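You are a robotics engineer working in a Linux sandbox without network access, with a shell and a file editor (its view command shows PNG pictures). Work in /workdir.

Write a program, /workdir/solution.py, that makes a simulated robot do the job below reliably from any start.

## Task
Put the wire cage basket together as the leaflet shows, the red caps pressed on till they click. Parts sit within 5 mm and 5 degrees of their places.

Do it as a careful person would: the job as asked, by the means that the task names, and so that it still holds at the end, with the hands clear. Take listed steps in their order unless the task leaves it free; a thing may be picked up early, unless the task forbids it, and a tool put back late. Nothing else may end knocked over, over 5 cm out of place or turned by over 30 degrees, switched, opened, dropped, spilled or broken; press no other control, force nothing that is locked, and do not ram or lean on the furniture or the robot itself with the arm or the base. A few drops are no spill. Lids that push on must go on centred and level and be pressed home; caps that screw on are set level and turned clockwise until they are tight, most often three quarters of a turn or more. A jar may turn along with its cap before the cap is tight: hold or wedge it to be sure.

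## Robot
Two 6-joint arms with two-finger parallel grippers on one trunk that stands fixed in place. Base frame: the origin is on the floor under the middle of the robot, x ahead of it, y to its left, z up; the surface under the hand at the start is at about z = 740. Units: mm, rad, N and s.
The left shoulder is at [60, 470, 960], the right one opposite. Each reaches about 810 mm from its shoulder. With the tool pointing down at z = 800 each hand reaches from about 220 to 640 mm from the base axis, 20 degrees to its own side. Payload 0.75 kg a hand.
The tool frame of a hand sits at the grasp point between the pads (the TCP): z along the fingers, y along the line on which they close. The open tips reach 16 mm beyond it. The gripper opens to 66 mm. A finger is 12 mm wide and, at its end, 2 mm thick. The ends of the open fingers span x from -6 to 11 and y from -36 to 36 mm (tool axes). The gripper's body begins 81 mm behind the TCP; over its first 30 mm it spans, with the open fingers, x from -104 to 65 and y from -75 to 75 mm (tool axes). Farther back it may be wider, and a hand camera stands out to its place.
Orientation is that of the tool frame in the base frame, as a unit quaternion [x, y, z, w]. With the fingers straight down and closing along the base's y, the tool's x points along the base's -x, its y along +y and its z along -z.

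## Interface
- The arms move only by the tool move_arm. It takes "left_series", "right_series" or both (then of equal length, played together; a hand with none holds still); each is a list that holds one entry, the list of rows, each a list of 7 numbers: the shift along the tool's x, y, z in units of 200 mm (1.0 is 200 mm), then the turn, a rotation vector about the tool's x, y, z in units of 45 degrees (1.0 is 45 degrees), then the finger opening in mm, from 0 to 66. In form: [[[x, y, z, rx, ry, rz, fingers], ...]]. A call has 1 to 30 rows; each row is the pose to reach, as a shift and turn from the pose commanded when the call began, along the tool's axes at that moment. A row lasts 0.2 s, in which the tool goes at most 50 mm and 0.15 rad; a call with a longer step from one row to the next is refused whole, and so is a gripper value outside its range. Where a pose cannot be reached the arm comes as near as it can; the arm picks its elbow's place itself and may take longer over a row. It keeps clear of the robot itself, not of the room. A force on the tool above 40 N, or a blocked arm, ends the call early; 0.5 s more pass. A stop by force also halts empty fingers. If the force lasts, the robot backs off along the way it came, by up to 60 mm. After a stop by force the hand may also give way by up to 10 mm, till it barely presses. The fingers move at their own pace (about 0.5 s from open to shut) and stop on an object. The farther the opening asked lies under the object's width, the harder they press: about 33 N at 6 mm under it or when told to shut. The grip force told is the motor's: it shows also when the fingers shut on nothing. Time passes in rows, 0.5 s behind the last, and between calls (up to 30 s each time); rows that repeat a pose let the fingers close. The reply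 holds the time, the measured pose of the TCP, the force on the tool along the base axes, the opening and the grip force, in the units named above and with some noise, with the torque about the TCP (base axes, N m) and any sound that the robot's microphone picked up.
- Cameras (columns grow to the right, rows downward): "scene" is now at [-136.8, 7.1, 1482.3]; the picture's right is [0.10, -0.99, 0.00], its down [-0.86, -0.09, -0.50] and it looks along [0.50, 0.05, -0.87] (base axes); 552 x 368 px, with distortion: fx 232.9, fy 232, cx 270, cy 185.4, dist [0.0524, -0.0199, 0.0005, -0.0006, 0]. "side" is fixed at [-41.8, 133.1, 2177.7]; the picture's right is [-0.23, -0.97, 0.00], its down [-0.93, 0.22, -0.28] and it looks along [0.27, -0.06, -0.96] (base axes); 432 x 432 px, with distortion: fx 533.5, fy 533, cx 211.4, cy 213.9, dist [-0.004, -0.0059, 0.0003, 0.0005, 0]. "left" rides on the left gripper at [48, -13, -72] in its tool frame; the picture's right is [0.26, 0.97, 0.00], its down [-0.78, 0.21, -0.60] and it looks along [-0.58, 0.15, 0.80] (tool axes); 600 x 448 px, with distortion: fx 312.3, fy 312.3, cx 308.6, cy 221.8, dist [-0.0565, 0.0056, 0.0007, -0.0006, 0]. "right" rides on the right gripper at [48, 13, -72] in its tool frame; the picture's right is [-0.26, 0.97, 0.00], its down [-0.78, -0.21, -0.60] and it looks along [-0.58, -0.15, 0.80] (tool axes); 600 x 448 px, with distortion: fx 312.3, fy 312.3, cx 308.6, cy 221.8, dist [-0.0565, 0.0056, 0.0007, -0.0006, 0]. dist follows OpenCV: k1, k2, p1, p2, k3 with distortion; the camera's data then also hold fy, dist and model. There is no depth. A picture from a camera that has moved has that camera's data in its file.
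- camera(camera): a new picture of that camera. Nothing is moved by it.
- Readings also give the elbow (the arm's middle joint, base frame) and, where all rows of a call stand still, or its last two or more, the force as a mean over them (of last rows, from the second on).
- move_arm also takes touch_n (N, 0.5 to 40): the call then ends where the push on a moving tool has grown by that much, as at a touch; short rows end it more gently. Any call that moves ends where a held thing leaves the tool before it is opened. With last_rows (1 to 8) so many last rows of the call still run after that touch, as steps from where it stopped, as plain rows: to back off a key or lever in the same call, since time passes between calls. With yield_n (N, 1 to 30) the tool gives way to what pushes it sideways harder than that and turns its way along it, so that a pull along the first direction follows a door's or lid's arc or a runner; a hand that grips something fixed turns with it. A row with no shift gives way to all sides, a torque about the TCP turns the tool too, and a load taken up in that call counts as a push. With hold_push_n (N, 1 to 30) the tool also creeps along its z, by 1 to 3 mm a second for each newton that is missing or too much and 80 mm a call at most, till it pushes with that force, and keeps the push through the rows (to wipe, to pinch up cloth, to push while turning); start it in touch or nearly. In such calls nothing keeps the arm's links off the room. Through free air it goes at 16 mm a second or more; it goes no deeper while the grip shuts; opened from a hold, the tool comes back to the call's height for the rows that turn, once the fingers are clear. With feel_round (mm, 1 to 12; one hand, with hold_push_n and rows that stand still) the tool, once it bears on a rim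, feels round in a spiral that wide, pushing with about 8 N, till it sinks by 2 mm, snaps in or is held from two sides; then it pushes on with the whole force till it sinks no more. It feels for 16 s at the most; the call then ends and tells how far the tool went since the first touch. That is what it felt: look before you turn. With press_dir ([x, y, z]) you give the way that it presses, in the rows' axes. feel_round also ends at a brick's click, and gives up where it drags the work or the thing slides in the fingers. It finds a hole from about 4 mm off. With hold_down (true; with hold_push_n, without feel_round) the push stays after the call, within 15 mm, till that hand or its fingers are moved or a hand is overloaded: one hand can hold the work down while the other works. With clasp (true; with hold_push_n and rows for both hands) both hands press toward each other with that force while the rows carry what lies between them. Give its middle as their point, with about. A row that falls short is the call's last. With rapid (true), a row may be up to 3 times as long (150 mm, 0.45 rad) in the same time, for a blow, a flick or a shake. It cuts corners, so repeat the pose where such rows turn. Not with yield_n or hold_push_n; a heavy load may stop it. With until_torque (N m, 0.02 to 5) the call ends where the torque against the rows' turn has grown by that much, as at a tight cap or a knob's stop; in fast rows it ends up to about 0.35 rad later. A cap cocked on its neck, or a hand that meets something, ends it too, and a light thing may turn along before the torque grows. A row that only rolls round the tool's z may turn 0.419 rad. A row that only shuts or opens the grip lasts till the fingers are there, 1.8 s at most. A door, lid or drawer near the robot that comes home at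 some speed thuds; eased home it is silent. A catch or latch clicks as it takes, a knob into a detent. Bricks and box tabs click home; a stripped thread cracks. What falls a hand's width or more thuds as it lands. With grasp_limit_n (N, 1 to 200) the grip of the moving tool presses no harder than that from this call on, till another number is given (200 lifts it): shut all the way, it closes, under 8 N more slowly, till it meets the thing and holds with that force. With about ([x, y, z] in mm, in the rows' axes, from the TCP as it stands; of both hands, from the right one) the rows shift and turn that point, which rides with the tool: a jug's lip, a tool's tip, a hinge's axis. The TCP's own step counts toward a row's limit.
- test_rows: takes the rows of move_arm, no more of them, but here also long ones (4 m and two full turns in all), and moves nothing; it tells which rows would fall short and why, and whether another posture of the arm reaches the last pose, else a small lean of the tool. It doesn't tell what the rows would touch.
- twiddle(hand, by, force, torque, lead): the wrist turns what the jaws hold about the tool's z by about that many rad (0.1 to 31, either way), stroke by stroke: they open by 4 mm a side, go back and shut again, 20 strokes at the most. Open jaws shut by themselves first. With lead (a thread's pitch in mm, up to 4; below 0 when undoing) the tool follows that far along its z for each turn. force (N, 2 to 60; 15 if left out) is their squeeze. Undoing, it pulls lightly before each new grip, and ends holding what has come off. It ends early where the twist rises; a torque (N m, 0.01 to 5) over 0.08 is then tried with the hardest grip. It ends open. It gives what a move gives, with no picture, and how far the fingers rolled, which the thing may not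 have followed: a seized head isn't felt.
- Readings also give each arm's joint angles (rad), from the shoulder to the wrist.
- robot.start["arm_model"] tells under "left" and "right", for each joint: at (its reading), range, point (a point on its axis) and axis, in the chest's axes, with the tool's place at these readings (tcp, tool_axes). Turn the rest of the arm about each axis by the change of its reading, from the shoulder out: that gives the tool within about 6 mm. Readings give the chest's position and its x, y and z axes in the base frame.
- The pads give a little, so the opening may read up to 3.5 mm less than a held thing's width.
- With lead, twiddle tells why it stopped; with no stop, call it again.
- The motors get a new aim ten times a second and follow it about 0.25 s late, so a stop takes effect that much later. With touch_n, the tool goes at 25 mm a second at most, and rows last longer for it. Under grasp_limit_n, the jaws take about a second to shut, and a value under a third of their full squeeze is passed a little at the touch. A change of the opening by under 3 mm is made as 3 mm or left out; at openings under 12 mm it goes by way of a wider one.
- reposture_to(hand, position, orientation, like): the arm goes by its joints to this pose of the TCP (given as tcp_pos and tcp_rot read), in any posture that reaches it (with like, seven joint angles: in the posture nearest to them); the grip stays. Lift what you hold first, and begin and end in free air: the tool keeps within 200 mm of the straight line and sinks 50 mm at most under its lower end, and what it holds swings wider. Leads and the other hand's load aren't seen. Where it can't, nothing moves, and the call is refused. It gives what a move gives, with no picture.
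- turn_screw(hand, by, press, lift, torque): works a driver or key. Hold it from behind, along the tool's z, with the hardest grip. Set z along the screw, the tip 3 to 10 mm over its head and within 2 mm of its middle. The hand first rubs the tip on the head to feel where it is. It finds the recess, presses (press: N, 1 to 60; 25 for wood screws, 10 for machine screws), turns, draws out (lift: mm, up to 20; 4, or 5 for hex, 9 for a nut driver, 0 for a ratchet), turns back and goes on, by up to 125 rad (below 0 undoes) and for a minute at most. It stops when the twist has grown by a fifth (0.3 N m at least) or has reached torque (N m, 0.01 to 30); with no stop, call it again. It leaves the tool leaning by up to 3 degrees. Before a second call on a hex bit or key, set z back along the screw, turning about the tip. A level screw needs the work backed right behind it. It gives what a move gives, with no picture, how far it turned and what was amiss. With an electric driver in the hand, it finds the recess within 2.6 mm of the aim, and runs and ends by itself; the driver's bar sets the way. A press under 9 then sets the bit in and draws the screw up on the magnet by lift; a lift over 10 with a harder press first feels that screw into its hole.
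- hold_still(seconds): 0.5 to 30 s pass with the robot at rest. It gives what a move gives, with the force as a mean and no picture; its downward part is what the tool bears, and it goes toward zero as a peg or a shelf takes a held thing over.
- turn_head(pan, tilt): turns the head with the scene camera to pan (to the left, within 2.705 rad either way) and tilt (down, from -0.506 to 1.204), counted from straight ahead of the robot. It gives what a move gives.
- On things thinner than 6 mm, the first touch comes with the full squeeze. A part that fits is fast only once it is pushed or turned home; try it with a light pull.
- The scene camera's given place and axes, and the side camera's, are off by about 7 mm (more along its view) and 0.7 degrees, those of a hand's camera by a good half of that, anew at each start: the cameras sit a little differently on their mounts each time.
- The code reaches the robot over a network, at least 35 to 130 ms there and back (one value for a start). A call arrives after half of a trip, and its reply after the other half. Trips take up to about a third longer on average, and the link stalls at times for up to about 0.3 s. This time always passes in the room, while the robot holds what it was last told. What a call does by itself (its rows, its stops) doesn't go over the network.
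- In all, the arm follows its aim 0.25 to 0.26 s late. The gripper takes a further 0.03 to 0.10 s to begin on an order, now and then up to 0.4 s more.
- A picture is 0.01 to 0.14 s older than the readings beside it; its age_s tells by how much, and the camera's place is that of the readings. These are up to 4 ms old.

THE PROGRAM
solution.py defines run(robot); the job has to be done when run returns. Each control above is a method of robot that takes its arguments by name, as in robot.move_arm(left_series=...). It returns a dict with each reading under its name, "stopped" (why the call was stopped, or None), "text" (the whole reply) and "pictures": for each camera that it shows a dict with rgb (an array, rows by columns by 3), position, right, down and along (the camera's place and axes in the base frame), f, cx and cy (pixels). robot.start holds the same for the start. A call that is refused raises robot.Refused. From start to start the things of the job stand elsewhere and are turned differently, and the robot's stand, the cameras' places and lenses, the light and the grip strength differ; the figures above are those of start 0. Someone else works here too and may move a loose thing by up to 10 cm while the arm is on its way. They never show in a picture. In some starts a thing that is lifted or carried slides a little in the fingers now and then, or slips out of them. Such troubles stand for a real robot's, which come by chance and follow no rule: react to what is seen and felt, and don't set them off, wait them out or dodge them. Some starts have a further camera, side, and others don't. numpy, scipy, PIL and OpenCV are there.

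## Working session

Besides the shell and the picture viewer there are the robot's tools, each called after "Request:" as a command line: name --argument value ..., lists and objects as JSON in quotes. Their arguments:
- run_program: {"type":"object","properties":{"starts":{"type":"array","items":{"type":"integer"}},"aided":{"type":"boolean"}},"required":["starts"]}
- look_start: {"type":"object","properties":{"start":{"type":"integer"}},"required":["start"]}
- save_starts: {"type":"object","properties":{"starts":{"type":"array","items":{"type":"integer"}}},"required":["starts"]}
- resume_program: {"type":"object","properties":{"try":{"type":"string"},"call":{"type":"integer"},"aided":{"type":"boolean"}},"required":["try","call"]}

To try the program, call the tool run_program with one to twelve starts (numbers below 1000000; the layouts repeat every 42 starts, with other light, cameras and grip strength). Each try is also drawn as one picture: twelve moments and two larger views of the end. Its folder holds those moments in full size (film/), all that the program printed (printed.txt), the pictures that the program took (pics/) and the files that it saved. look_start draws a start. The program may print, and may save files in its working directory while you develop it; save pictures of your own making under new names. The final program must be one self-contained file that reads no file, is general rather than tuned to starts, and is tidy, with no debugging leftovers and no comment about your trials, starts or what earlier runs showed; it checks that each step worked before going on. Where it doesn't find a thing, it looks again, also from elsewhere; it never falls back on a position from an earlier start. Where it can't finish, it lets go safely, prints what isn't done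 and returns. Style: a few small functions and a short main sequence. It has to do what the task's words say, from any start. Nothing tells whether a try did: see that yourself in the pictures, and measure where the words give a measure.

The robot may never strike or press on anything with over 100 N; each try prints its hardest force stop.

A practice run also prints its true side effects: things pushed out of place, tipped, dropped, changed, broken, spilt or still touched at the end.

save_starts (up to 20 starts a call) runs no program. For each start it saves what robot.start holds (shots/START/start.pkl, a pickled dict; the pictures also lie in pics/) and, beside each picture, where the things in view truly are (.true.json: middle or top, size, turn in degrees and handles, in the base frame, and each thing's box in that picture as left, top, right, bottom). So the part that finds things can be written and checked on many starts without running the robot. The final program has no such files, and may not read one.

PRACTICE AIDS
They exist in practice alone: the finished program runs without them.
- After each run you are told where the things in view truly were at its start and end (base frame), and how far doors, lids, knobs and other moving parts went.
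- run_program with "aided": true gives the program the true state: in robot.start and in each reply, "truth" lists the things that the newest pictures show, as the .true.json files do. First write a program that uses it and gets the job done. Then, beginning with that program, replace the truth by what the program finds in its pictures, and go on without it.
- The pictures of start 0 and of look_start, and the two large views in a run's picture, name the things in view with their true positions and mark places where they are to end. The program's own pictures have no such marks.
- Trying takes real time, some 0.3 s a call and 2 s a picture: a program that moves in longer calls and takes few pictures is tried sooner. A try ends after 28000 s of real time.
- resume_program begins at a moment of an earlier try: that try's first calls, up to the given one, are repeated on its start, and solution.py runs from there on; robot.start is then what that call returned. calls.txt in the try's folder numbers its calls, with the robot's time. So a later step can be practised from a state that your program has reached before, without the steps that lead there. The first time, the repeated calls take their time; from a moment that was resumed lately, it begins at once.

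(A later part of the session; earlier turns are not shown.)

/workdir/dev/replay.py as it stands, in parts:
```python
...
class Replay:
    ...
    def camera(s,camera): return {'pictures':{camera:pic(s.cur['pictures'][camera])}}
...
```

View /workdir/runs/030_start240/film.png

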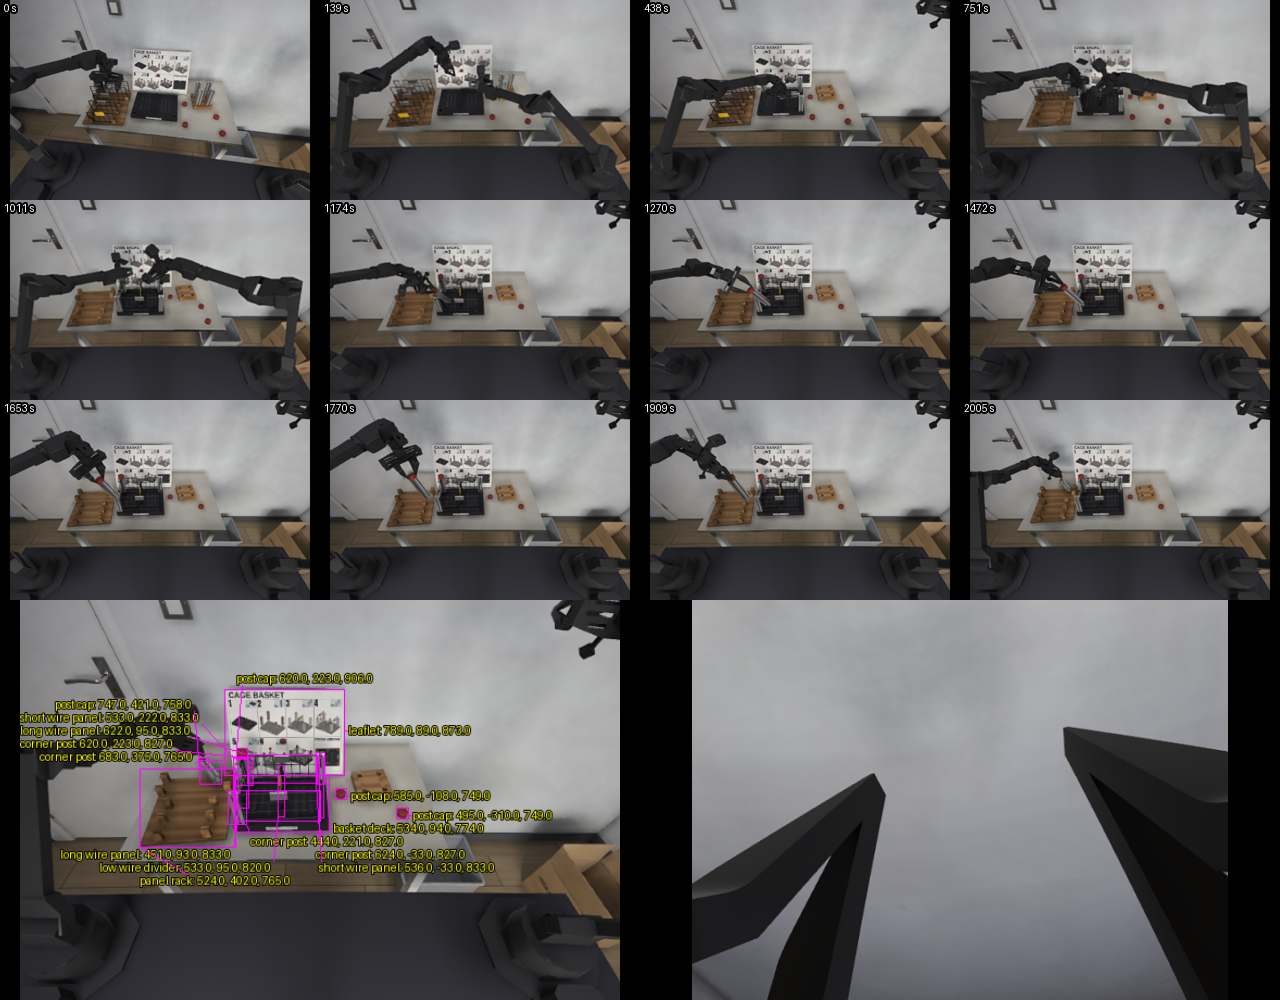

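```bash
cd /workdir/dev; cat src/80_skills.py; cat src/90_main.py
```

```text
# ---------------------------------------------------------------- handling the parts

HOVER = 24.0


class Seat:
    """A part's place on a base, which it enters from a depth above."""

    def __init__(self, kind, base, local, depth):
        self.kind, self.base, self.local, self.depth = kind, base, local, depth

    @property
    def pose(self):
        return self.base.pose @ self.local

    def offset(self, part):
        """The shift and turn of a part from the seat."""
        steps = [to_step(inverse(self.pose) @ part.pose @ twin) for twin in self.kind.twins]
        return min(steps, key=lambda step: np.linalg.norm(step[3:])) * [1, 1, 1, 1, 1, self.kind is not CAP]

    def aside(self, part):
        """How far a part's feet are from being right over their places."""
        feet = self.kind.feet
        return np.linalg.norm((apply(from_step(self.offset(part)), feet) - feet)[:, :2], axis=1).max()


def sight(room, picture, *things):
    """Makes sure of some things by a picture, allowing that they may have been pushed along the table."""
    for frame in room.things:
        if not frame.parent and any(thing.rides_on(frame) for thing in things):
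            room.choose(picture, frame, [(np.eye(4), scale * doubt_of((1, 1, 0), (0, 0, 0.6))) for scale in (0.3, 7)])
    fits = room.study(*picture)
    for thing in things:
        if is_misfit(*fits[thing]):
            room.lost = thing.parent and thing
            raise Trouble(f'the {thing.kind.name} is not where it should be')


def slips(arm):
    """Guesses at how a load has slid and swung between the pads: not at all, a little, back again, or downward."""
    def in_grip(motion):
        part = Boxes([(pads.on_parent @ motion @ arm.load.on_parent, arm.load.kind.bulk)])
        return part.clearance(apply(PAD, [(0, 0, 0), (0, 0, 9)])) < 3

    pads, still, swing = arm.pads, np.eye(4), 5 if arm.load.kind.is_wire_at(arm.grasp) else 1
    down, slight = -unit(pads.pose[2, :3] * [1, 0, 1]), doubt_of((2, 0.1, 2), (swing, 4, 1))
    slides = [shift(*down * mm) @ turn('y', angle * DEG) for mm in (3, 22) for angle in range(-28, 29, 14)]
    guesses = [(still, doubt_of(0, 0)), (still, slight), (inverse(pads.on_parent) @ PAD, slight)]
    return guesses + [(slide, doubt_of((5, 0.1, 5), (0.3 * swing, 5, 1))) for slide in slides if in_grip(slide)]


def watch(room, arm, *others):
    """Has the other hand's camera make sure how a load sits in the fingers, and where some other things are."""
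    part, grasp = arm.load, arm.grasp
    check_hold(arm)
    picture = room.picture(room.other(arm))
    room.choose(picture, arm.pads, slips(arm))
    sight(room, picture, part, *others)
    if np.any(abs(to_step(inverse(grasp @ PAD) @ arm.grasp @ PAD)) > doubt_of(12, 15)):
        room.lost = part if part.kind in PANELS else None
        raise Trouble(f'the {part.kind.name} has slid in the fingers')


def inspect(room, arm, against, drop=0.0):
    """Brings the other hand's camera to where it best sees a load against some frame, and looks."""
    part = arm.load
    arm.pads.loosen(doubt_of((2, 0.1, 2), (0.7, 1.5, 0.4)))
    motion = relative_motion(part, against, apply(part.pose, part.kind.feet))
    turn_to(room, room.other(arm), part.pose[:3, 3], motion[[0, 1, 3, 4]], drop)
    watch(room, arm, *{against} & {*room.things})


def settle(arm, goal, point, mm=1.0):
    """Nudges the tool till a point that rides with it is in place."""
    for _ in range(6):
        place = apply(arm.pose, point)
        if np.all(abs(miss(arm.pose, goal, place)) < doubt_of((mm, mm, 2), (1.4 * arm.lean, 1.4 * arm.lean, 0.5))):
            break
        arm.nudge(goal, place)


def hover(arm, pose, height, mm):
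    """Nudges a load till its foot is a height over a pose."""
    settle(arm, pose @ shift(z=height) @ arm.grasp, inverse(arm.grasp)[:3, 3], mm)


def check_hold(arm):
    if not arm.holds:
        raise Trouble(f'the {arm.load.kind.name} has slipped out of the {arm.side} hand')


def carry(room, arm, pose):
    travel(room, arm, arm.joints_to(pose @ arm.grasp))
    check_hold(arm)


def close_on(room, arm, part, grasp):
    """Brings the fingers round a part, looking on the way, and shuts them."""
    planned = part.pose @ grasp
    travel(room, arm, arm.joints_to(planned @ shift(z=-STAND_OFF)), OPEN)
    for back in (30, 0):
        sight(room, room.picture(arm), part)
        if np.any(abs(to_step(inverse(planned) @ part.pose @ grasp)) > doubt_of(12, 8)):
            raise Trouble(f'the {part.kind.name} has moved')
        arm.glide(part.pose @ grasp @ shift(z=-back), opening_for(part.kind, grasp))
    settle(arm, part.pose @ grasp, PAD[:3, 3])
    arm.span = part.kind.width_at(grasp)
    if arm.span == PLATE:   # so thin an edge is caught only with the fingertips right down
        arm.glide(part.pose @ grasp @ shift(z=6))
    arm.grip(0)
    note('gripped', arm.width, true_of(part))  # DEV
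    if not arm.holds:
        let_go(arm)
        room.lost = part if part.kind is not CAP and part.parent and part.parent.kind in (DECK, None) else None
        raise Trouble(f'the {arm.side} hand missed the {part.kind.name}')


def take_hold(room, arm, part, grasp):
    close_on(room, arm, part, grasp)
    held = inverse(arm.pose) @ part.pose
    arm.pads.put(arm, PAD, doubt_of((1, 0.5, 1), (1.5, 2, 1.5)))
    part.put(arm.pads, inverse(PAD) @ shift(y=-(held @ grasp @ PAD)[1, 3]) @ held, doubt_of(0.1, 0.05))
    arm.load = part


def let_go(arm):
    """Opens the fingers and draws them back."""
    arm.load = None
    arm.grip(arm.span + 20)
    arm.glide(arm.pose @ shift(z=-STAND_OFF))


def pick_up(room, part, hold):
    """Takes a part and draws it straight up till it is free."""
    arm, grasp, *_ = hold
    obstacles, points = room.obstacles([part]), apply(part.pose, part.kind.points)
    lift = next(z for z in itertools.count(50, 10) if obstacles.clearance(points + [0, 0, z]) > 6)
    take_hold(room, arm, part, grasp)
    rest = arm.pose
    for z in () if part.kind is CAP else (8, 18, 28):
        arm.nudge(shift(z=z) @ rest, part.pose[:3, 3])
        if not arm.holds:
            arm.grip(OPEN)   # it has slid to the fingertips, or out: it sinks back into its holder
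            check_hold(arm)
    arm.glide(shift(z=lift) @ rest)
    check_hold(arm)
    room.look(arm)


def bring_low(room, arm):
    """Brings a load down to the lowest free place over the table, where it can be let go."""
    obstacles, here, kind = room.obstacles([arm.load]), arm.pose, arm.load.kind
    riding = np.r_[hand_points(arm.span + 20), apply(inverse(arm.grasp), kind.points)]
    for z, x, y in itertools.product(range(0, 300, 4), range(80, 400, 60), range(0, 400, 60)):
        tool = make_pose(here[:3, :3], (room.front + x, y * np.sign(arm.shoulder[1]), TABLE + z))
        q = arm.joints_to(tool)
        if strain(q) < 4 and obstacles.clearance(arm.points(q, riding)) > 2:
            return travel(room, arm, q)


def draw_nearer(room, deck):
    """Slides the deck some 3 cm toward the robot by one of its clips."""
    holds = by_cost(rate_grasps(room, DECK, deck.pose, 0, room.obstacles([deck])))
    if not holds:
        raise Trouble('the deck is out of reach')
    arm, grasp, *_ = holds[0]
    close_on(room, arm, deck, grasp)
    rest = arm.pose
    room.pulls += 1
    for pull in range(15, 61, 5):
        if rest[0, 3] - arm.pose[0, 3] < 28:
            arm.glide(shift(-pull) @ rest)
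            note('  pull', arm.pose[:3, 3] - rest[:3, 3], true_of(deck))  # DEV
    arm.glide(arm.pose)
    deck.move(shift(*(arm.pose - rest)[:3, 3] @ deck.pose[:3, :2]), doubt_of((5, 5, 0), (0, 0, 4)))
    let_go(arm)
    park(room, arm)
    sight(room, room.picture(), deck)


def lower(arm, seat, twin, height, step):
    """Lowers the load in short steps to a height over its seat. Tells whether it got there."""
    part, stalls = arm.load, 0
    while stalls < 3:
        before = seat.offset(part)[2]
        if before < height + 2:
            return True
        arm.nudge(seat.pose @ twin @ shift(z=max(height, before - step)) @ arm.grasp, part.pose[:3, 3])
        note('  lower', seat.offset(part) / doubt_of(1, 1), (arm.q - arm.aim) * 1000)  # DEV
        stalls = (stalls + 1) * (before - seat.offset(part)[2] < 1.5)
        if seat.aside(part) > 9:
            raise Trouble(f'the {part.kind.name} is pushed aside')
    return False


def pass_on(room, giver, puts):
    """Passes a load from hand to hand."""
    part, taker, given = giver.load, room.other(giver), Hold(giver, giver.grasp, giver.q, 0)
    plan = plan_handover(room, part, given, puts, HAND_GAP - 2) or plan_handover(room, part, given, puts, HAND_GAP - 7)
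    if not plan:
        raise Trouble(f'the hands cannot pass the {part.kind.name} on')
    grasp, meeting = plan
    note('plan handover', taker.side, describe(grasp), meeting[:3, 3], meeting[2, :3])  # DEV
    carry(room, giver, meeting)
    inspect(room, giver, taker)
    take_hold(room, taker, part, grasp)
    let_go(giver)


def line_up(room, arm, seat, twin):
    """Brings a load to just over its seat, watched by the other hand's camera."""
    carry(room, arm, seat.pose @ twin @ shift(z=seat.depth + HOVER))
    inspect(room, arm, seat.base, seat.depth + HOVER)
    room.look(arm)
    for height in (14, 5, 5, 5):
        if strain(arm.joints_to(seat.pose @ twin @ shift(z=seat.depth) @ arm.grasp)) == np.inf:
            raise Trouble(f'the {seat.kind.name} has turned too far in the fingers')
        hover(arm, seat.pose @ twin, seat.depth + height, height / 6)
        watch(room, arm)
        note('hover', seat.offset(arm.load) / doubt_of(1, 1), true_of(arm.load))  # DEV
        if height == 5 and seat.aside(arm.load) < 2:
            break


def lead_in(room, arm, seat, twin):
    """Lowers a load into its seat stage by stage, wiggling it where it sticks."""
    part, heights = arm.load, {max(seat.depth - way, 0) for way in (9, 22, seat.depth)}
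    for height, step in zip(sorted(heights, reverse=True), (5, 7, 15)):
        if not lower(arm, seat, twin, height, step):
            note('wiggle', seat.offset(part) / doubt_of(1, 1), true_of(part))  # DEV
            arm.bias = 0.0
            hover(arm, seat.pose @ twin, seat.offset(part)[2] + 2.5, 0.7)
            arm.press(arm.q, 5, part.pose[:3, 3], sway=4)
            lower(arm, seat, twin, height, step)
        arm.pads.loosen(doubt_of((0.6, 0.1, 0.6), (0.5, 0.7, 0.3)))
        watch(room, arm)
        note('entered', seat.offset(part) / doubt_of(1, 1), true_of(part))  # DEV
        allowed = doubt_of((6, 6, max(height + 4, seat.depth * 0.6)), 6)
        if seat.aside(part) > 6 or np.any(abs(seat.offset(part)) > allowed):
            raise Trouble(f'the {part.kind.name} did not go in')
    if part.kind is DIVIDER and abs(seat.offset(part)[0]) > 1.5:   # its clips do not guide it lengthwise
        hover(arm, seat.pose @ twin, 0.5, 1.2)
        note('centred', seat.offset(part) / doubt_of(1, 1), true_of(part))  # DEV


def press_home(room, arm, snaps):
    """Presses a load down: a cap harder and harder till it clicks, any other part lightly."""
    q, point, is_cap = arm.q, arm.load.pose[:3, 3], arm.load.kind is CAP
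    for force in (3, 8, 12, 16, 20, 24, 28) if is_cap else (3,):
        if room.snaps == snaps:
            arm.press(q, force, point)
            note('  press', force, true_of(arm.load))  # DEV
    arm.press(arm.q, 0, point)
    if is_cap and room.snaps == snaps:
        raise Trouble('the cap did not click')


def put_in(room, arm, seat, twin, press):
    """Brings a load into a seat. If it does not go in, it is drawn out again. A cap that has clicked stays for good."""
    snaps = room.snaps
    line_up(room, arm, seat, twin)
    try:
        lead_in(room, arm, seat, twin)
        if press:
            press_home(room, arm, snaps)
    except Trouble:
        if seat.kind is not CAP or room.snaps == snaps:
            if arm.holds:
                arm.get_in_step()
                arm.glide(shift(z=seat.depth + HOVER + 10 - seat.offset(arm.load)[2]) @ arm.pose, pace=0.2)
            raise
    if seat.kind is CAP and room.snaps > snaps:
        room.seated[seat] = arm.load


def leave_on(room, arm, seat, twin):
    """Leaves a load lying loose on a seat."""
    note('plan relay', seat.pose[:3, 3])  # DEV
    put_in(room, arm, seat, twin, press=False)
    arm.load.put(seat.base, seat.local, doubt_of(1, 1))
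    let_go(arm)


def insert(room, arm, seat, twin):
    """Puts a load in its seat, lets go, and looks whether it sits right."""
    part, other = arm.load, room.other(arm)
    put_in(room, arm, seat, twin, press=True)
    heights = np.arange(0, max(seat.offset(part)[2], 0) + 3, 6)
    part.put(seat.base, seat.local @ twin, doubt_of(0, 0))
    let_go(arm)
    picture = room.picture(other)
    room.choose(picture, part, [(shift(z=z), doubt_of((0.6, 0.6, 2), 2 if z else 0.7)) for z in heights])
    room.study(*picture)
    note('placed', seat.offset(part) / doubt_of(1, 1), true_of(part))  # DEV
    if np.any(abs(seat.offset(part)) > doubt_of(4, 4)):
        raise Trouble(f'the {part.kind.name} is not home')
    room.seated[seat] = part


# ---------------------------------------------------------------- the job

PART_COUNTS = {POST: 4, DIVIDER: 1, SHORT: 2, LONG: 2, CAP: 4}
STEPS_A_PART = 20


def regroup(room):
    """Notes what the hands still hold, and takes the empty ones out of the way."""
    for arm in room.arms:
        arm.get_in_step()
        if arm.load and not arm.holds:
            note('DROP', arm.load.kind.name, arm.load.pose[:3, 3], true_of(arm.load))  # DEV
            part, deck = arm.load, room.all(DECK)[0]
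            if arm.opening < 1 < arm.width:
                bring_low(room, arm)
            fallen = shift(z=TABLE - apply(part.pose, part.kind.points)[:, 2].min()) @ part.pose
            part.put(deck, inverse(deck.pose) @ fallen, doubt_of(0, 0))
            room.lost = part
            let_go(arm)
    for arm in sorted(room.arms, key=lambda arm: room.belief.random.normal(-arm.width, 15)):
        if not arm.load:
            park(room, arm)


def loose_parts(room, kind, setbacks):
    """The parts of a kind that are still to be placed; one that is out of its holder comes first."""
    parts = [part for part in room.all(kind) if part not in room.seated.values()]
    if kind is CAP:
        room.things = [thing for thing in room.things if thing.parent or thing not in parts]
        known = [cap for cap in parts if cap.parent]
        return known or [find(room, CAP, setbacks % 4) for _ in range(4 - len(room.all(CAP)))]
    return [part for part in parts if part.parent.kind is DECK] or parts


def relays(room, seat, puts, obstacles):
    """For a cap, the bare posts on which one hand can leave it for the other to bring it to its seat."""
    bare = set(room.all(POST)) - {cap.parent for cap in room.all(CAP)} - {seat.base} if seat.kind is CAP else []
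    return [stop for stop in cap_seats(bare) if rate_grasps(room, CAP, stop.pose, 50, obstacles).keys() & puts]


def too_far(room, deck):
    """Whether the deck has to come nearer for the hands to reach all its sockets."""
    spare, obstacles = shift(0 if room.pulls else 8), room.obstacles([deck, *room.all(POST)])
    sockets = frame_seats(deck)[:4]
    return room.pulls < 4 and not all(rate_grasps(room, POST, spare @ seat.pose, 36, obstacles) for seat in sockets)


def fetch(room, seat, parts, puts):
    """Picks up one of some parts. If no post can be brought to its socket, the deck is drawn nearer instead."""
    plan = plan_pick(room, parts, puts)
    if plan:
        pick_up(room, *plan)
    elif seat.kind is POST and parts[0].parent.kind is STAND and room.pulls < 4:
        draw_nearer(room, seat.base)
    else:
        raise Trouble(f'the hands cannot bring a {seat.kind.name} to its place')


def advance(room, seat, setbacks):
    """Takes the next step toward filling a seat: fetches a part, gets a better grasp on it, or puts it in."""
    arm = next((arm for arm in room.arms if arm.load), None)
    if not (arm or room.seated) and too_far(room, seat.base):
        return draw_nearer(room, seat.base)
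    parts = [arm.load] if arm else loose_parts(room, seat.kind, setbacks)
    obstacles = room.obstacles(parts * (len(parts) == 1))
    puts = rate_grasps(room, seat.kind, seat.pose, seat.depth + 14, obstacles)
    stops = relays(room, seat, puts, obstacles)
    for stop in stops:
        holds = rate_grasps(room, CAP, stop.pose, 30, obstacles)
        puts = {key: hold._replace(cost=hold.cost + 30) for key, hold in holds.items()} | puts
    if not arm:
        return fetch(room, seat, parts, puts)
    for stop in [seat] + stops:
        twin = rate_grasp(arm, seat.kind, arm.grasp, stop.pose, seat.depth + 8, obstacles, held=True)[1]
        if twin is not None:
            return (insert if stop is seat else leave_on)(room, arm, stop, twin)
    pass_on(room, arm, puts)


def fill(room, seat):
    """Gets a part into a seat, taking stock after each step and after any trouble."""
    troubles = []
    room.remember()
    for _ in range(STEPS_A_PART):
        try:
            regroup(room)
            if seat in room.seated:
                return
            if troubles:
                find_again(room)
            if room.lost:
                find_lost(room)
            advance(room, seat, len(troubles))
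        except room.troubles as trouble:
            note('TROUBLE', trouble)  # DEV
            troubles.append(str(trouble))
    raise Trouble(troubles[-1] if troubles else f'the hands get no fit grasp on the {seat.kind.name}')


def frame_seats(deck):
    """The seats of posts, divider, short panels and long panels, in the leaflet's order; of each, far ones first."""
    across = turn('z', np.pi / 2)
    steps = ([Seat(POST, deck, shift(sx * SOCKET_X, sy * SOCKET_Y, DECK_TOP - TENON), TENON) for sx, sy in CORNERS],
             [Seat(DIVIDER, deck, shift(z=DECK_TOP) @ across, CLIP_TOP - DECK_TOP)],
             [Seat(SHORT, deck, shift(side * SOCKET_X, 0, DECK_TOP) @ across, POST_TOP - TENON) for side in (-1, 1)],
             [Seat(LONG, deck, shift(0, side * SOCKET_Y, DECK_TOP), POST_TOP - TENON) for side in (-1, 1)])
    return [seat for step in steps for seat in sorted(step, key=lambda seat: -seat.pose[0, 3])]


@functools.cache
def cap_seat(post):
    return Seat(CAP, post, shift(z=POST_TOP), STUD_TOP - POST_TOP)


def cap_seats(posts):
    return [cap_seat(post) for post in sorted(posts, key=lambda post: -post.pose[1, 3])]


def get_ready(room):
    """Gets to know the room, starting afresh after any trouble. Gives the deck."""
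    for _ in range(2):
        with contextlib.suppress(*room.troubles):
            return survey(room)
        note('TROUBLE', 'in survey')  # DEV
    return survey(room)


def give_up(room, trouble):
    """Says what is not done, puts down what the hands hold and takes them clear."""
    wanting = collections.Counter(PART_COUNTS) - collections.Counter(seat.kind for seat in room.seated)
    listing = ', '.join(f'{count} x {kind.name}' for kind, count in wanting.items())
    print(f'Stopped, since {trouble}. Not in place: {listing or "nothing"}.')
    for arm in room.arms:
        try:
            if arm.load:
                bring_low(room, arm)
                let_go(arm)
            park(room, arm)
        except room.troubles as trouble:
            print(f'The {arm.side} hand is not clear: {trouble}.')


def run(robot):
    room = Room(robot)
    try:
        deck = get_ready(room)
        for seat in frame_seats(deck):
            fill(room, seat)
        for seat in cap_seats(room.all(POST)):
            fill(room, seat)
        note('DONE')  # DEV
    except room.troubles as trouble:
        note('TROUBLE GAVE UP', trouble)  # DEV
        give_up(room, trouble)
```

```bash
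cd /workdir/runs/030_start240; head -3 calls.txt | cut -c1-300; awk '{print}' calls.txt | sed -n '1,936p' | cut -c1-160 | awk 'NR>=560 && NR<=700' | head -150; ls pics | wc -l; ls pics | tail -5
```

```text
1 1.4 s move_arm
2 3.3 s reposture_to
3 4.5 s move_arm
560 1141.7 s camera
561 1152.5 s move_arm
562 1159.1 s move_arm
563 1160.9 s move_arm
564 1166.7 s move_arm
565 1166.8 s camera
566 1173.9 s move_arm
567 1174.0 s camera
568 1175.1 s camera
569 1179.6 s move_arm
570 1179.7 s camera
571 1182.7 s move_arm
572 1182.8 s camera
573 1187.7 s move_arm
574 1194.5 s move_arm
575 1194.6 s camera
576 1197.1 s move_arm
577 1197.2 s camera
578 1202.4 s move_arm
579 1208.7 s move_arm
580 1213.7 s move_arm
581 1213.8 s camera
582 1215.3 s camera
583 1217.5 s move_arm
584 1219.0 s move_arm
585 1219.1 s camera
586 1222.8 s move_arm
587 1224.3 s move_arm
588 1225.5 s move_arm
589 1225.6 s camera
590 1229.2 s move_arm
591 1230.6 s move_arm
592 1231.6 s move_arm
593 1232.6 s move_arm
594 1233.7 s move_arm
595 1234.7 s move_arm
596 1234.8 s camera
597 1240.8 s move_arm
598 1240.9 s camera
599 1251.2 s move_arm
600 1256.5 s move_arm
601 1262.0 s move_arm
602 1262.1 s camera
603 1268.9 s move_arm
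604 1269.0 s camera
605 1270.3 s camera
606 1274.5 s move_arm
607 1274.6 s camera
608 1277.7 s move_arm
609 1277.8 s camera
610 1282.6 s move_arm
611 1288.9 s move_arm
612 1289.0 s camera
613 1291.8 s move_arm
614 1291.9 s camera
615 1296.2 s move_arm
616 1307.6 s move_arm
617 1309.4 s move_arm
618 1314.5 s move_arm
619 1314.6 s camera
620 1316.3 s camera
621 1318.7 s move_arm
622 1320.1 s move_arm
623 1321.1 s move_arm
624 1321.3 s camera
625 1324.3 s move_arm
626 1325.7 s move_arm
627 1327.2 s move_arm
628 1327.3 s camera
629 1329.7 s move_arm
630 1329.8 s camera
631 1332.2 s move_arm
632 1333.9 s move_arm
633 1335.4 s move_arm
634 1335.5 s camera
635 1338.2 s move_arm
636 1339.9 s move_arm
637 1341.5 s move_arm
638 1343.1 s move_arm
639 1344.8 s move_arm
640 1346.4 s move_arm
641 1348.0 s move_arm
642 1349.6 s move_arm
643 1352.7 s move_arm
644 1357.5 s move_arm
645 1357.6 s camera
646 1368.2 s move_arm
647 1370.3 s move_arm
648 1375.4 s move_arm
649 1375.5 s camera
650 1381.6 s move_arm
651 1381.7 s camera
652 1382.9 s camera
653 1387.2 s move_arm
654 1387.3 s camera
655 1390.2 s move_arm
656 1390.3 s camera
657 1395.0 s move_arm
658 1401.5 s move_arm
659 1401.6 s camera
660 1404.2 s move_arm
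661 1404.3 s camera
662 1409.0 s move_arm
663 1415.7 s move_arm
664 1415.8 s camera
665 1417.2 s move_arm
666 1417.3 s camera
667 1422.1 s move_arm
668 1430.3 s move_arm
669 1435.6 s move_arm
670 1435.7 s camera
671 1437.2 s camera
672 1439.4 s move_arm
673 1439.5 s camera
674 1442.2 s move_arm
675 1443.6 s move_arm
676 1443.7 s camera
677 1446.1 s move_arm
678 1447.8 s move_arm
679 1449.2 s move_arm
680 1449.4 s camera
681 1452.0 s move_arm
682 1453.6 s move_arm
683 1455.2 s move_arm
684 1456.9 s move_arm
685 1458.5 s move_arm
686 1460.1 s move_arm
687 1461.8 s move_arm
688 1463.4 s move_arm
689 1466.6 s move_arm
690 1471.7 s move_arm
691 1471.8 s camera
692 1480.3 s move_arm
693 1485.0 s move_arm
694 1485.1 s camera
695 1486.0 s camera
696 1487.6 s move_arm
697 1487.7 s camera
698 1489.9 s move_arm
699 1490.0 s camera
700 1492.0 s move_arm
568
975_right.png
977_right.json
977_right.png
981_right.json
981_right.png
```

```bash
cd /workdir/dev; ls src; grep -n "snaps" -r src; grep -n "class Room" -A75 src/*.py | cut -c1-170 | sed 's/^src\/[0-9a-z_]*.py-//' 
```

```text
00_head.py
10_kin.py
20_shape.py
25_things.py
30_view.py
40_filter.py
50_arm.py
60_room.py
65_find.py
68_route.py
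70_plan.py
75_survey.py
78_hunt.py
80_skills.py
90_main.py
src/80_skills.py:248:def press_home(room, arm, snaps):
src/80_skills.py:252:        if room.snaps == snaps:
src/80_skills.py:256:    if is_cap and room.snaps == snaps:
src/80_skills.py:262:    snaps = room.snaps
src/80_skills.py:267:            press_home(room, arm, snaps)
src/80_skills.py:269:        if seat.kind is not CAP or room.snaps == snaps:
src/80_skills.py:274:    if seat.kind is CAP and room.snaps > snaps:
src/60_room.py:17:        self.seated, self.snaps, self.pulls, self.lost, self.before = {}, 0, 0, None, None
src/60_room.py:22:        self.snaps += 'snap' in reply['text'] or 'click' in reply['text']
src/60_room.py:9:class Room:
10-    """The robot, the things, and the belief that ties them together."""
11-
12-    def __init__(self, robot):
13-        self.robot, self.belief, self.troubles = robot, Belief(), (Trouble, robot.Refused)
14-        self.arms = [Arm(self, 'left'), Arm(self, 'right')]
15-        self.head = Frame(self.belief, None, np.eye(4), doubt_of((8, 8, 12), 0.9))
16-        self.things, self.front, self.wall = [], 300.0, 760.0
17-        self.seated, self.snaps, self.pulls, self.lost, self.before = {}, 0, 0, None, None
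18-
19-    def take(self, reply):
20-        for arm in self.arms:
21-            arm.take(reply)
22-        self.snaps += 'snap' in reply['text'] or 'click' in reply['text']
23-        return reply
24-
25-    def add(self, kind, parent, local, doubt):
26-        self.things.append(Frame(self.belief, parent, local, doubt, kind))
27-        return self.things[-1]
28-
29-    def all(self, kind):
30-        return [thing for thing in self.things if thing.kind is kind]
31-
32-    def other(self, arm):
33-        return self.arms[arm is self.arms[0]]
34-
35-    def screens(self, viewer, things=(), grow=0):
36-        """What may block a camera's view: the arms, and some things."""
37-        arms = [screen for arm in self.arms for screen in arm.screens(arm is viewer)]
38-        return arms + [(thing.kind.far, thing.pose, grow) for thing in things]
39-
40-    def picture(self, arm=None):
41-        """A picture from an arm's camera, or else from the head's."""
42-        name = arm.side if arm else 'scene'
43-        view = View(self.robot.camera(camera=name)['pictures'][name])
44-        if arm:
45-            arm.read(arm.q, view.told @ inverse(arm.camera.local), 0.002)
46-        else:
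47-            self.head.local = view.told
48-        return view, arm.camera if arm else self.head
49-
50-    def remember(self):
51-        """Keeps a picture from the head and the things' places, to tell later what has changed."""
52-        self.before = self.picture()[0].image, {thing: thing.pose for thing in self.things}
53-
54-    def look(self, arm=None, but=()):
55-        return self.study(*self.picture(arm), but)
56-
57-    def study(self, view, camera, but=()):
58-        """Learns from the things that fit a picture. Gives each thing's samples in view and the share that fit."""
59-        def observe(left_out):
60-            things = [thing for thing in self.things if thing not in left_out]
61-            return belief.observe(view, camera, things, self.screens(camera.parent, left_out))
62-
63-        belief = self.belief
64-        before = belief.mean.copy(), belief.cov
65-        fits = observe(but)
66-        misfits = [thing for thing in fits if is_misfit(*fits[thing])]
67-        if len(misfits) == len(fits):
68-            belief.mean, belief.cov = before
69-        elif misfits or belief.surprise > 35:
70-            belief.mean, belief.cov = before
71-            self.relax(6 * (belief.surprise > 35))
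72-            fits |= observe([*but, *misfits])
73-        self.relax(1)
74-        return fits
75-
76-    def choose(self, picture, frame, guesses, favour=1):
77-        """Moves a frame by the guess (a motion and its doubt) that fits a picture best; the first is favoured."""
78-        belief, riders = self.belief, [thing for thing in self.things if thing.rides_on(frame)]
79-        before, best = (belief.mean, belief.cov, frame.local), (-np.inf, None)
80-        for number, (motion, doubt) in enumerate(guesses):
81-            belief.mean, belief.cov, frame.local = map(np.copy, before)
82-            frame.move(motion, doubt)
83-            state = belief.mean.copy(), belief.cov, frame.local
84-            fits = belief.observe(*picture, self.things, self.screens(picture[1].parent))
```

```bash
cd /workdir/runs/030_start240; sed -n '440,561p' calls.txt | awk '{printf "%s %s %s; ", $1,$2,substr($4,1,3)}'; echo; ls pics/*.png | sed 's/pics\///; s/.png//' | awk -F_ '$1>=455 && $1<=600' | tr '\n' ' '; cat /workdir/dev/mont.py; cat pics/977_right.json
```

```text
440 894.8 cam; 441 898.7 cam; 442 900.2 mov; 443 901.6 mov; 444 901.8 cam; 445 906.5 mov; 446 907.9 mov; 447 909.5 mov; 448 909.6 cam; 449 914.2 mov; 450 915.9 mov; 451 916.0 cam; 452 921.1 mov; 453 922.8 mov; 454 922.9 cam; 455 928.2 mov; 456 929.8 mov; 457 931.5 mov; 458 933.1 mov; 459 934.7 mov; 460 936.4 mov; 461 938.0 mov; 462 938.1 cam; 463 942.4 mov; 464 944.2 mov; 465 945.5 mov; 466 947.5 mov; 467 947.6 cam; 468 953.0 mov; 469 958.7 mov; 470 958.8 cam; 471 958.9 cam; 472 959.1 cam; 473 959.2 cam; 474 959.4 cam; 475 974.2 mov; 476 974.4 cam; 477 976.3 mov; 478 976.4 cam; 479 978.3 mov; 480 979.7 mov; 481 981.1 mov; 482 982.2 mov; 483 983.4 mov; 484 985.4 mov; 485 985.5 cam; 486 996.7 mov; 487 1001.4 mov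; 488 1001.5 cam; 489 1002.7 cam; 490 1004.2 mov; 491 1005.8 mov; 492 1005.9 cam; 493 1008.3 mov; 494 1008.4 cam; 495 1010.7 mov; 496 1012.1 mov; 497 1013.8 mov; 498 1015.2 mov; 499 1016.9 mov; 500 1017.9 mov; 501 1019.0 mov; 502 1020.0 mov; 503 1026.2 mov; 504 1027.8 mov; 505 1029.3 mov; 506 1030.8 mov; 507 1030.9 cam; 508 1033.2 mov; 509 1035.1 mov; 510 1036.7 mov; 511 1039.1 mov; 512 1040.4 mov; 513 1042.4 mov; 514 1042.5 cam; 515 1047.1 mov; 516 1051.0 mov; 517 1051.1 cam; 518 1051.2 cam; 519 1051.3 cam; 520 1051.5 cam; 521 1063.2 mov; 522 1063.4 cam; 523 1065.2 mov; 524 1065.3 cam; 525 1067.1 mov; 526 1068.3 mov; 527 1070.3 mov; 528 1070.5 cam; 529 1078.9 mov; 530 1083.7 mov; 531 1083.8 cam; 532 1085.5 cam; 533 1087.2 mov; 534 1087.3 cam; 535 1090.0 mov; 536 1091.7 mov; 537 1091.8 cam; 538 1094.5 mov; 539 1096.1 mov; 540 1097.5 mov; 541 1099.0 mov; 542 1100.5 mov; 543 1102.1 mov; 544 1108.5 mov; 545 1108.7 cam; 546 1111.0 mov; 547 1113.2 mov; 548 1117.6 mov; 549 1121.9 mov; 550 1130.7 mov; 551 1131.8 mov; 552 1131.9 cam; 553 1133.8 mov; 554 1133.9 cam; 555 1135.9 mov; 556 1137.3 mov; 557 1138.3 mov; 558 1139.5 mov; 559 1141.6 mov; 560 1141.7 cam; 561 1152.5 mov; 
462_right 467_right 471_scene 473_left 475_left 484_left 487_right 488_left 491_right 496_right 499_right 502_right 510_right 515_right 519_scene 520_scene 521_scene 522_scene 523_scene 525_left 527_left 534_left 537_right 538_left 541_right 543_right 557_right 564_right 567_scene 568_scene 569_scene 570_scene 572_right 574_right 578_right 581_left 582_right 584_left 587_left 596_left import sys,cv2,numpy as np
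def mont(ims,cols,out,scale=1.0):
    ims=[cv2.resize(i,None,fx=scale,fy=scale,interpolation=cv2.INTER_CUBIC if scale>1 else cv2.INTER_AREA) for i in ims]
    h=max(i.shape[0] for i in ims);w=max(i.shape[1] for i in ims)
    rows=(len(ims)+cols-1)//cols
    M=np.zeros((rows*h,cols*w,3),np.uint8)
    for k,i in enumerate(ims):
        M[k//cols*h:k//cols*h+i.shape[0],k%cols*w:k%cols*w+i.shape[1]]=i
    cv2.imwrite(out,M)
if __name__=='__main__':
    out=sys.argv[1];cols=int(sys.argv[2]);sc=float(sys.argv[3])
    ims=[]
    for f in sys.argv[4:]:
        i=cv2.imread(f); cv2.putText(i,f.split('/')[-1][:-4],(4,16),0,0.55,(0,255,255),1); ims.append(i)
    mont(ims,cols,out,sc)
{"position": [238.4, -0.9, 1227.5], "right": [-0.8763, 0.464, 0.1297], "down": [0.1197, -0.0511, 0.9915], "along": [0.4666, 0.8843, -0.0108], "f": 312.3, "cx": 308.6, "cy": 221.8, "fy": 312.3, "dist": [-0.0565, 0.0056, 0.0007, -0.0006, 0], "model": "radial", "age_s": 0.03}
```

```bash
cd /workdir/dev; cat src/50_arm.py
```

```text
# ---------------------------------------------------------------- the arms

OPEN = 66.0
PLAY = 0.08 * DEG
PARKED = np.array([0, -0.4, 1.6, 0, 0.5, 0])
JOINT_LIMITS = np.array([(-1.7, 1.7), (-1.2, 1.21), (0.3, 2.85), (-2.8, 2.8), (0.2, 2.15), (-3.0, 3.0)]).T
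# A joint rests beyond its command by SAG for each mm of the hand's lever, and short of it, in the way that it last
# went, by FRICTION and the share DRAG of its sag.
SAG = np.array([0, 4.4, 2.9, 9, 4.4, 0]) * 1e-5
FRICTION = np.array([2.2, 5.5, 6.5, 2, 2.1, 1.5]) * 1e-3
DRAG = np.array([0, 0.44, 0, 0, 0, 0])
STIFFNESS = np.array([190, 255, 190, 64, 51, 13]) * 1e3   # N mm a radian
LINK_BULK = [(1, (-85, 35, -45, 45, 0, UPPER_ARM + 25)), (2, (-28, 28, -40, 40, -20, FOREARM))]
LINK_POINTS = [(link, box_points(box, 45)) for link, box in LINK_BULK]
ARM_SCREENS = [(link, Shape().box(*box, tone=None)) for link, box in LINK_BULK + [(6, box) for box in HAND_BULK]]


class Trouble(Exception):
    """A step did not go as planned."""


class Arm:
    """One arm: where it truly is, given its readings, and how to bring it somewhere."""

    def __init__(self, room, side):
        start = room.robot.start
        self.room, self.side, self.belief = room, side, room.belief
        self.shoulder = np.add(start['arm_model'][side]['point'][1], np.round(start['chest position']))
        self.mirror = np.array([-1, 1, 1, -1, 1, -1]) if side == 'left' else 1
        self.base = Frame(self.belief, None, shift(*self.shoulder), doubt_of(4, 0.22))
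        self.offsets = self.belief.add(np.array([0.7, 0.7, 0.7, 1.6, 1.6, 3]) * DEG)
        self.play = self.belief.add(np.full(6, PLAY))
        self.q, self.bias, self.opening, self.span, self.load = PARKED, 0.0, OPEN, 0.0, None
        self.take(start)
        self.aim, self.in_step = self.command_for(self.q), False
        self.lens = View(start['pictures'][side])
        mount = inverse(self.told(self.q)) @ self.lens.told
        self.camera = Frame(self.belief, self, mount, doubt_of((3.5, 3.5, 6), 0.4))
        self.pads = Frame(self.belief, self, PAD, doubt_of(0, 0))

    def told(self, q):
        return joint_frames(self.shoulder, q)[-1]

    def take(self, reply):
        q = (np.delete(reply[self.side + '_joint angles'], 2) + 0.0008) * self.mirror
        axes = Rotation.from_quat(reply[self.side + '_tcp_rot']).as_matrix()
        self.read(q, make_pose(axes, reply[self.side + '_tcp_pos']))
        self.width = reply[self.side + '_grip_width']

    def read(self, q, tool, spread=0.0006):
        """Refines coarse joint angles by the reading of the tool's pose."""
        frames, scale = joint_frames(self.shoulder, q), spread / doubt_of(0.15, 0.05)
        rate = joint_twists(frames, tool[:3, 3]) * scale[:, None]
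        q = q + np.linalg.solve(np.eye(6) + rate.T @ rate, rate.T @ (miss(frames[-1], tool, tool[:3, 3]) * scale))
        keep = np.exp(-abs(q - self.q) / 0.15)
        self.belief.fade(self.play, keep, PLAY * np.sqrt(1 - keep ** 2))
        self.q = q

    @property
    def errors(self):
        return self.belief.mean[self.offsets] + self.belief.mean[self.play]

    def frames(self, q):
        """The true frames of the joints and the tool at given readings."""
        return self.base.pose @ np.array(joint_frames((0, 0, 0), q + self.errors))

    def joints_to(self, pose):
        """The readings at which the tool truly has a pose."""
        return joints_for(inverse(self.base.pose) @ pose) - self.errors

    @property
    def pose(self):
        return self.frames(self.q)[-1]

    @property
    def grasp(self):
        """The tool's pose in the frame of its load."""
        return inverse(self.load.pose) @ self.pose

    @property
    def lean(self):
        """By how many degrees the tool may lean from where it should be."""
        return 2.5 if self.load and self.load.kind is CAP else 0.7

    @property
    def holds(self):
        """Whether the fingers are as far apart as the thing that they last closed on is wide."""
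        return max(self.span - 5, 1) < self.width < self.span + 3

    def locate(self):
        frames, motion = self.frames(self.q), self.base.locate()[1]
        motion[:, self.offsets] = motion[:, self.play] = joint_twists(frames, 0)
        return frames[-1], motion

    def points(self, q, riding):
        """Points on the arm's links, and some that ride with the tool, at given readings."""
        frames = self.frames(q)
        return np.concatenate([apply(frames[link], points) for link, points in LINK_POINTS + [(6, riding)]])

    def bulk(self, q=None):
        frames = self.frames(self.q if q is None else q)
        return [(frames[link], boxes) for link, boxes in LINK_BULK + [(6, hand_bulk(self.width))]]

    def screens(self, own_camera):
        frames = self.frames(self.q)
        body = [] if own_camera else [(shape, frames[link], 3) for link, shape in ARM_SCREENS]
        return body + [(finger_shape(round(self.width)), frames[6], 1 if own_camera else 2.5)]

    def command_for(self, q, way=0.0):
        """The command under which the joints come to rest at given readings, each having gone some way (-1 to 1)."""
        frames = joint_frames(self.shoulder, q)
        sag = -SAG * joint_twists(frames, apply(frames[-1], (0, 0, -70 if self.load else -150)))[2]
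        return q - sag - self.bias + (FRICTION + DRAG * abs(sag)) * way

    def halt(self, reason):
        """Notes that the arm is not where it was told to go."""
        self.aim, self.in_step = self.command_for(self.q), False
        raise Trouble(f'the {self.side} arm was stopped: {reason}')

    def went(self, aim, reply):
        self.aim = aim
        self.room.take(reply)
        if reply['stopped'] or 'out of reach' in reply['text']:
            self.halt(reply['stopped'] or 'out of reach')

    def reposture(self, q):
        """Goes to joint angles outright; after that the commanded pose, which rows count from, is known."""
        tool = self.told(q)
        self.went(q, self.room.robot.reposture_to(
            hand=self.side, position=tool[:3, 3].tolist(), like=np.insert(q * self.mirror, 2, 0).tolist(),
            orientation=Rotation.from_matrix(tool[:3, :3]).as_quat().tolist()))
        self.in_step = True

    def get_in_step(self):
        """After a stop, makes the commanded pose known again."""
        if not self.in_step:
            with contextlib.suppress(self.room.robot.Refused):
                self.reposture(self.aim)

    def send(self, aims, opening=None):
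        """Commands a series of joint angles, one a row."""
        self.opening = float(self.opening if opening is None else opening)
        for first in range(0, len(aims), 30):
            start, chunk = inverse(self.told(self.aim)), aims[first:first + 30]
            rows = [(to_step(start @ self.told(q)) / doubt_of(200, 45)).tolist() + [self.opening] for q in chunk]
            self.went(chunk[-1], self.room.robot.move_arm(**{self.side + '_series': [rows]}))

    def rows_along(self, corners, pace):
        """Joint angles, row by row, from the present command through some corners; slow at both ends."""
        if np.any(corners[-1] < JOINT_LIMITS[0] - 0.05) or np.any(corners[-1] > JOINT_LIMITS[1] + 0.02):
            raise Trouble(f'out of the {self.side} arm\'s reach')
        fine = np.concatenate([np.linspace(a, b, 12) for a, b in zip([self.aim, *corners], corners)])
        tools = [self.told(q) for q in fine]
        steps = [to_step(inverse(a) @ b).reshape(2, 3) for a, b in zip(tools, tools[1:])]
        steps = np.linalg.norm(steps, axis=2) / (42, 0.125)
        time = np.r_[0, np.cumsum(np.maximum(np.max(steps, axis=1), abs(np.diff(fine, axis=0)).max(1) / 0.25))] / pace
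        speed = np.r_[0.5, np.ones(max(0, int(np.ceil(time[-1] - 1.4)))), 0.6, 0.3] if time[-1] > 0.5 else np.ones(1)
        return list(np.array([np.interp(np.cumsum(speed) / speed.sum() * time[-1], time, angle) for angle in fine.T]).T)

    def follow(self, corners, opening=None, pace=1.0, rest=1):
        """Goes through some joint angles, allowing for sag and friction."""
        self.bias, ways = 0.0, np.tanh(np.diff([self.q, *corners], axis=0) / 0.008)
        rows = self.rows_along([self.command_for(self.q, 0.7 * ways[0]), *map(self.command_for, corners, ways)], pace)
        self.send(rows + rows[-1:] * rest, opening)

    def glide(self, pose, opening=None, pace=0.4):
        """Goes straight to a true pose."""
        here = self.pose
        step = to_step(inverse(here) @ pose)
        shares = np.linspace(0, 1, int(np.linalg.norm(step[:3]) / 20) + 2)[1:]
        self.follow([self.joints_to(here @ from_step(share * step)) for share in shares], opening, pace)

    def nudge(self, pose, point):
        """One short step to a true pose, most exact at a point. The stickiest joints stay still where they can."""
        frames, slack = self.frames(self.q), doubt_of((0.2, 0.2, 1.2), (self.lean, self.lean, 0.2))
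        rate, wanted = joint_twists(frames, point) / slack[:, None], miss(frames[-1], pose, point) / slack
        step = self.joints_to(pose) - self.q
        for moving in ([1, 1, 0, 1, 1, 1], [1, 0, 0, 1, 1, 1]):
            fewer = np.linalg.lstsq(rate * moving, wanted, rcond=1e-4)[0] * moving
            if np.linalg.norm(rate @ fewer - wanted) < 1:
                step = fewer
        goal, way = self.q + step, np.tanh(step / 0.001)
        rows = self.rows_along([self.command_for(self.q, 0.7 * way), self.command_for(goal, way)], 0.3)
        self.send(rows + rows[-1:])
        self.bias = np.clip(self.bias + 0.5 * (self.q - goal) * (step != 0), -0.02, 0.02)

    def press(self, q, force, point, sway=0.0):
        """Bears down at a point, from given joint angles; with sway, the point is led round a spiral that wide."""
        rate = joint_twists(self.frames(q), point)
        give = -rate[2] * force / STIFFNESS
        aim = self.command_for(q, np.tanh(give / 0.002)) + give
        rows = self.rows_along([aim], 0.2)
        if sway:
            angles = np.linspace(0, 6 * np.pi, 22)[1:]
            spiral = sway * np.sqrt(angles / angles[-1]) * [np.cos(angles), np.sin(angles)]
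            rows += list(aim + (np.linalg.pinv(rate[:2] * [1, 0, 0, 1, 1, 0]) @ spiral).T)
        self.send(rows + [aim] * 2)

    def grip(self, opening):
        self.send([self.aim] * 2, opening)
```

```bash
cd /workdir/runs/030_start240; python3 - <<'E'
import glob,os
calls=[l.split() for l in open('calls.txt')]
cams=[c for c in calls if c[3]=='camera']
pics=sorted(glob.glob('pics/*.png'),key=lambda p:int(os.path.basename(p).split('_')[0]))
print(len(cams),len(pics),pics[:8])
off=len(pics)-len(cams)
for c,p in zip(cams,pics[off:]):
    if 515<=int(c[0])<=580: print(c[0],c[1],p)
E
```

```text
280 284 ['pics/000_scene.png', 'pics/000_left.png', 'pics/000_right.png', 'pics/000_side.png', 'pics/004_left.png', 'pics/007_left.png', 'pics/011_right.png', 'pics/014_right.png']
517 1051.1 pics/567_scene.png
518 1051.2 pics/568_scene.png
519 1051.3 pics/569_scene.png
520 1051.5 pics/570_scene.png
522 1063.4 pics/572_right.png
524 1065.3 pics/574_right.png
528 1070.5 pics/578_right.png
531 1083.8 pics/581_left.png
532 1085.5 pics/582_right.png
534 1087.3 pics/584_left.png
537 1091.8 pics/587_left.png
545 1108.7 pics/596_left.png
552 1131.9 pics/603_left.png
554 1133.9 pics/605_left.png
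560 1141.7 pics/611_left.png
565 1166.8 pics/616_right.png
567 1174.0 pics/619_scene.png
568 1175.1 pics/620_scene.png
570 1179.7 pics/622_right.png
572 1182.8 pics/624_right.png
575 1194.6 pics/627_right.png
577 1197.2 pics/629_right.png
```

```bash
cd /workdir/runs/030_start240/pics; python3 /workdir/dev/mont.py /tmp/m240.png 3 0.8 581_left.png 584_left.png 587_left.png 596_left.png 603_left.png 605_left.png 611_left.png 616_right.png 622_right.png
```

```text
(no output)
```

View /tmp/m240.png

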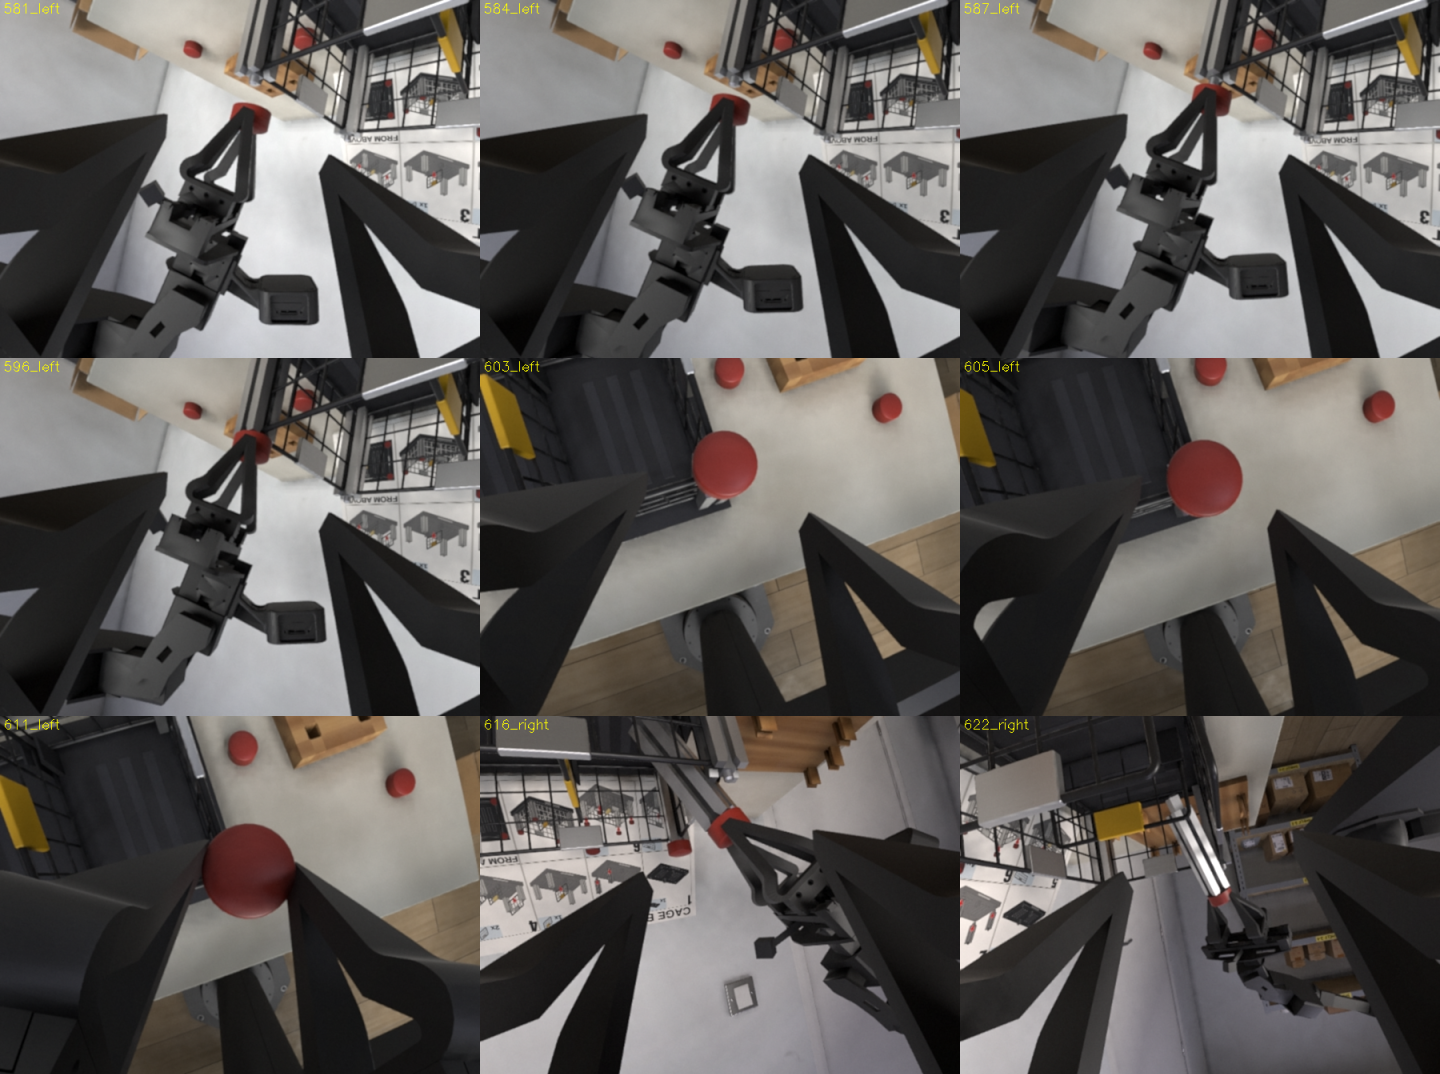

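```bash
cd /workdir; cp solution.py dev/old/solution_030.py; cat > solution.py <<'E'
def run(robot):
    print(robot.start['text'][-700:])
    r = robot.camera(camera='scene')
    for t in r['truth']:
        if 'cap' in str(t):
            print(t)
E
```

```text
(no output)
```

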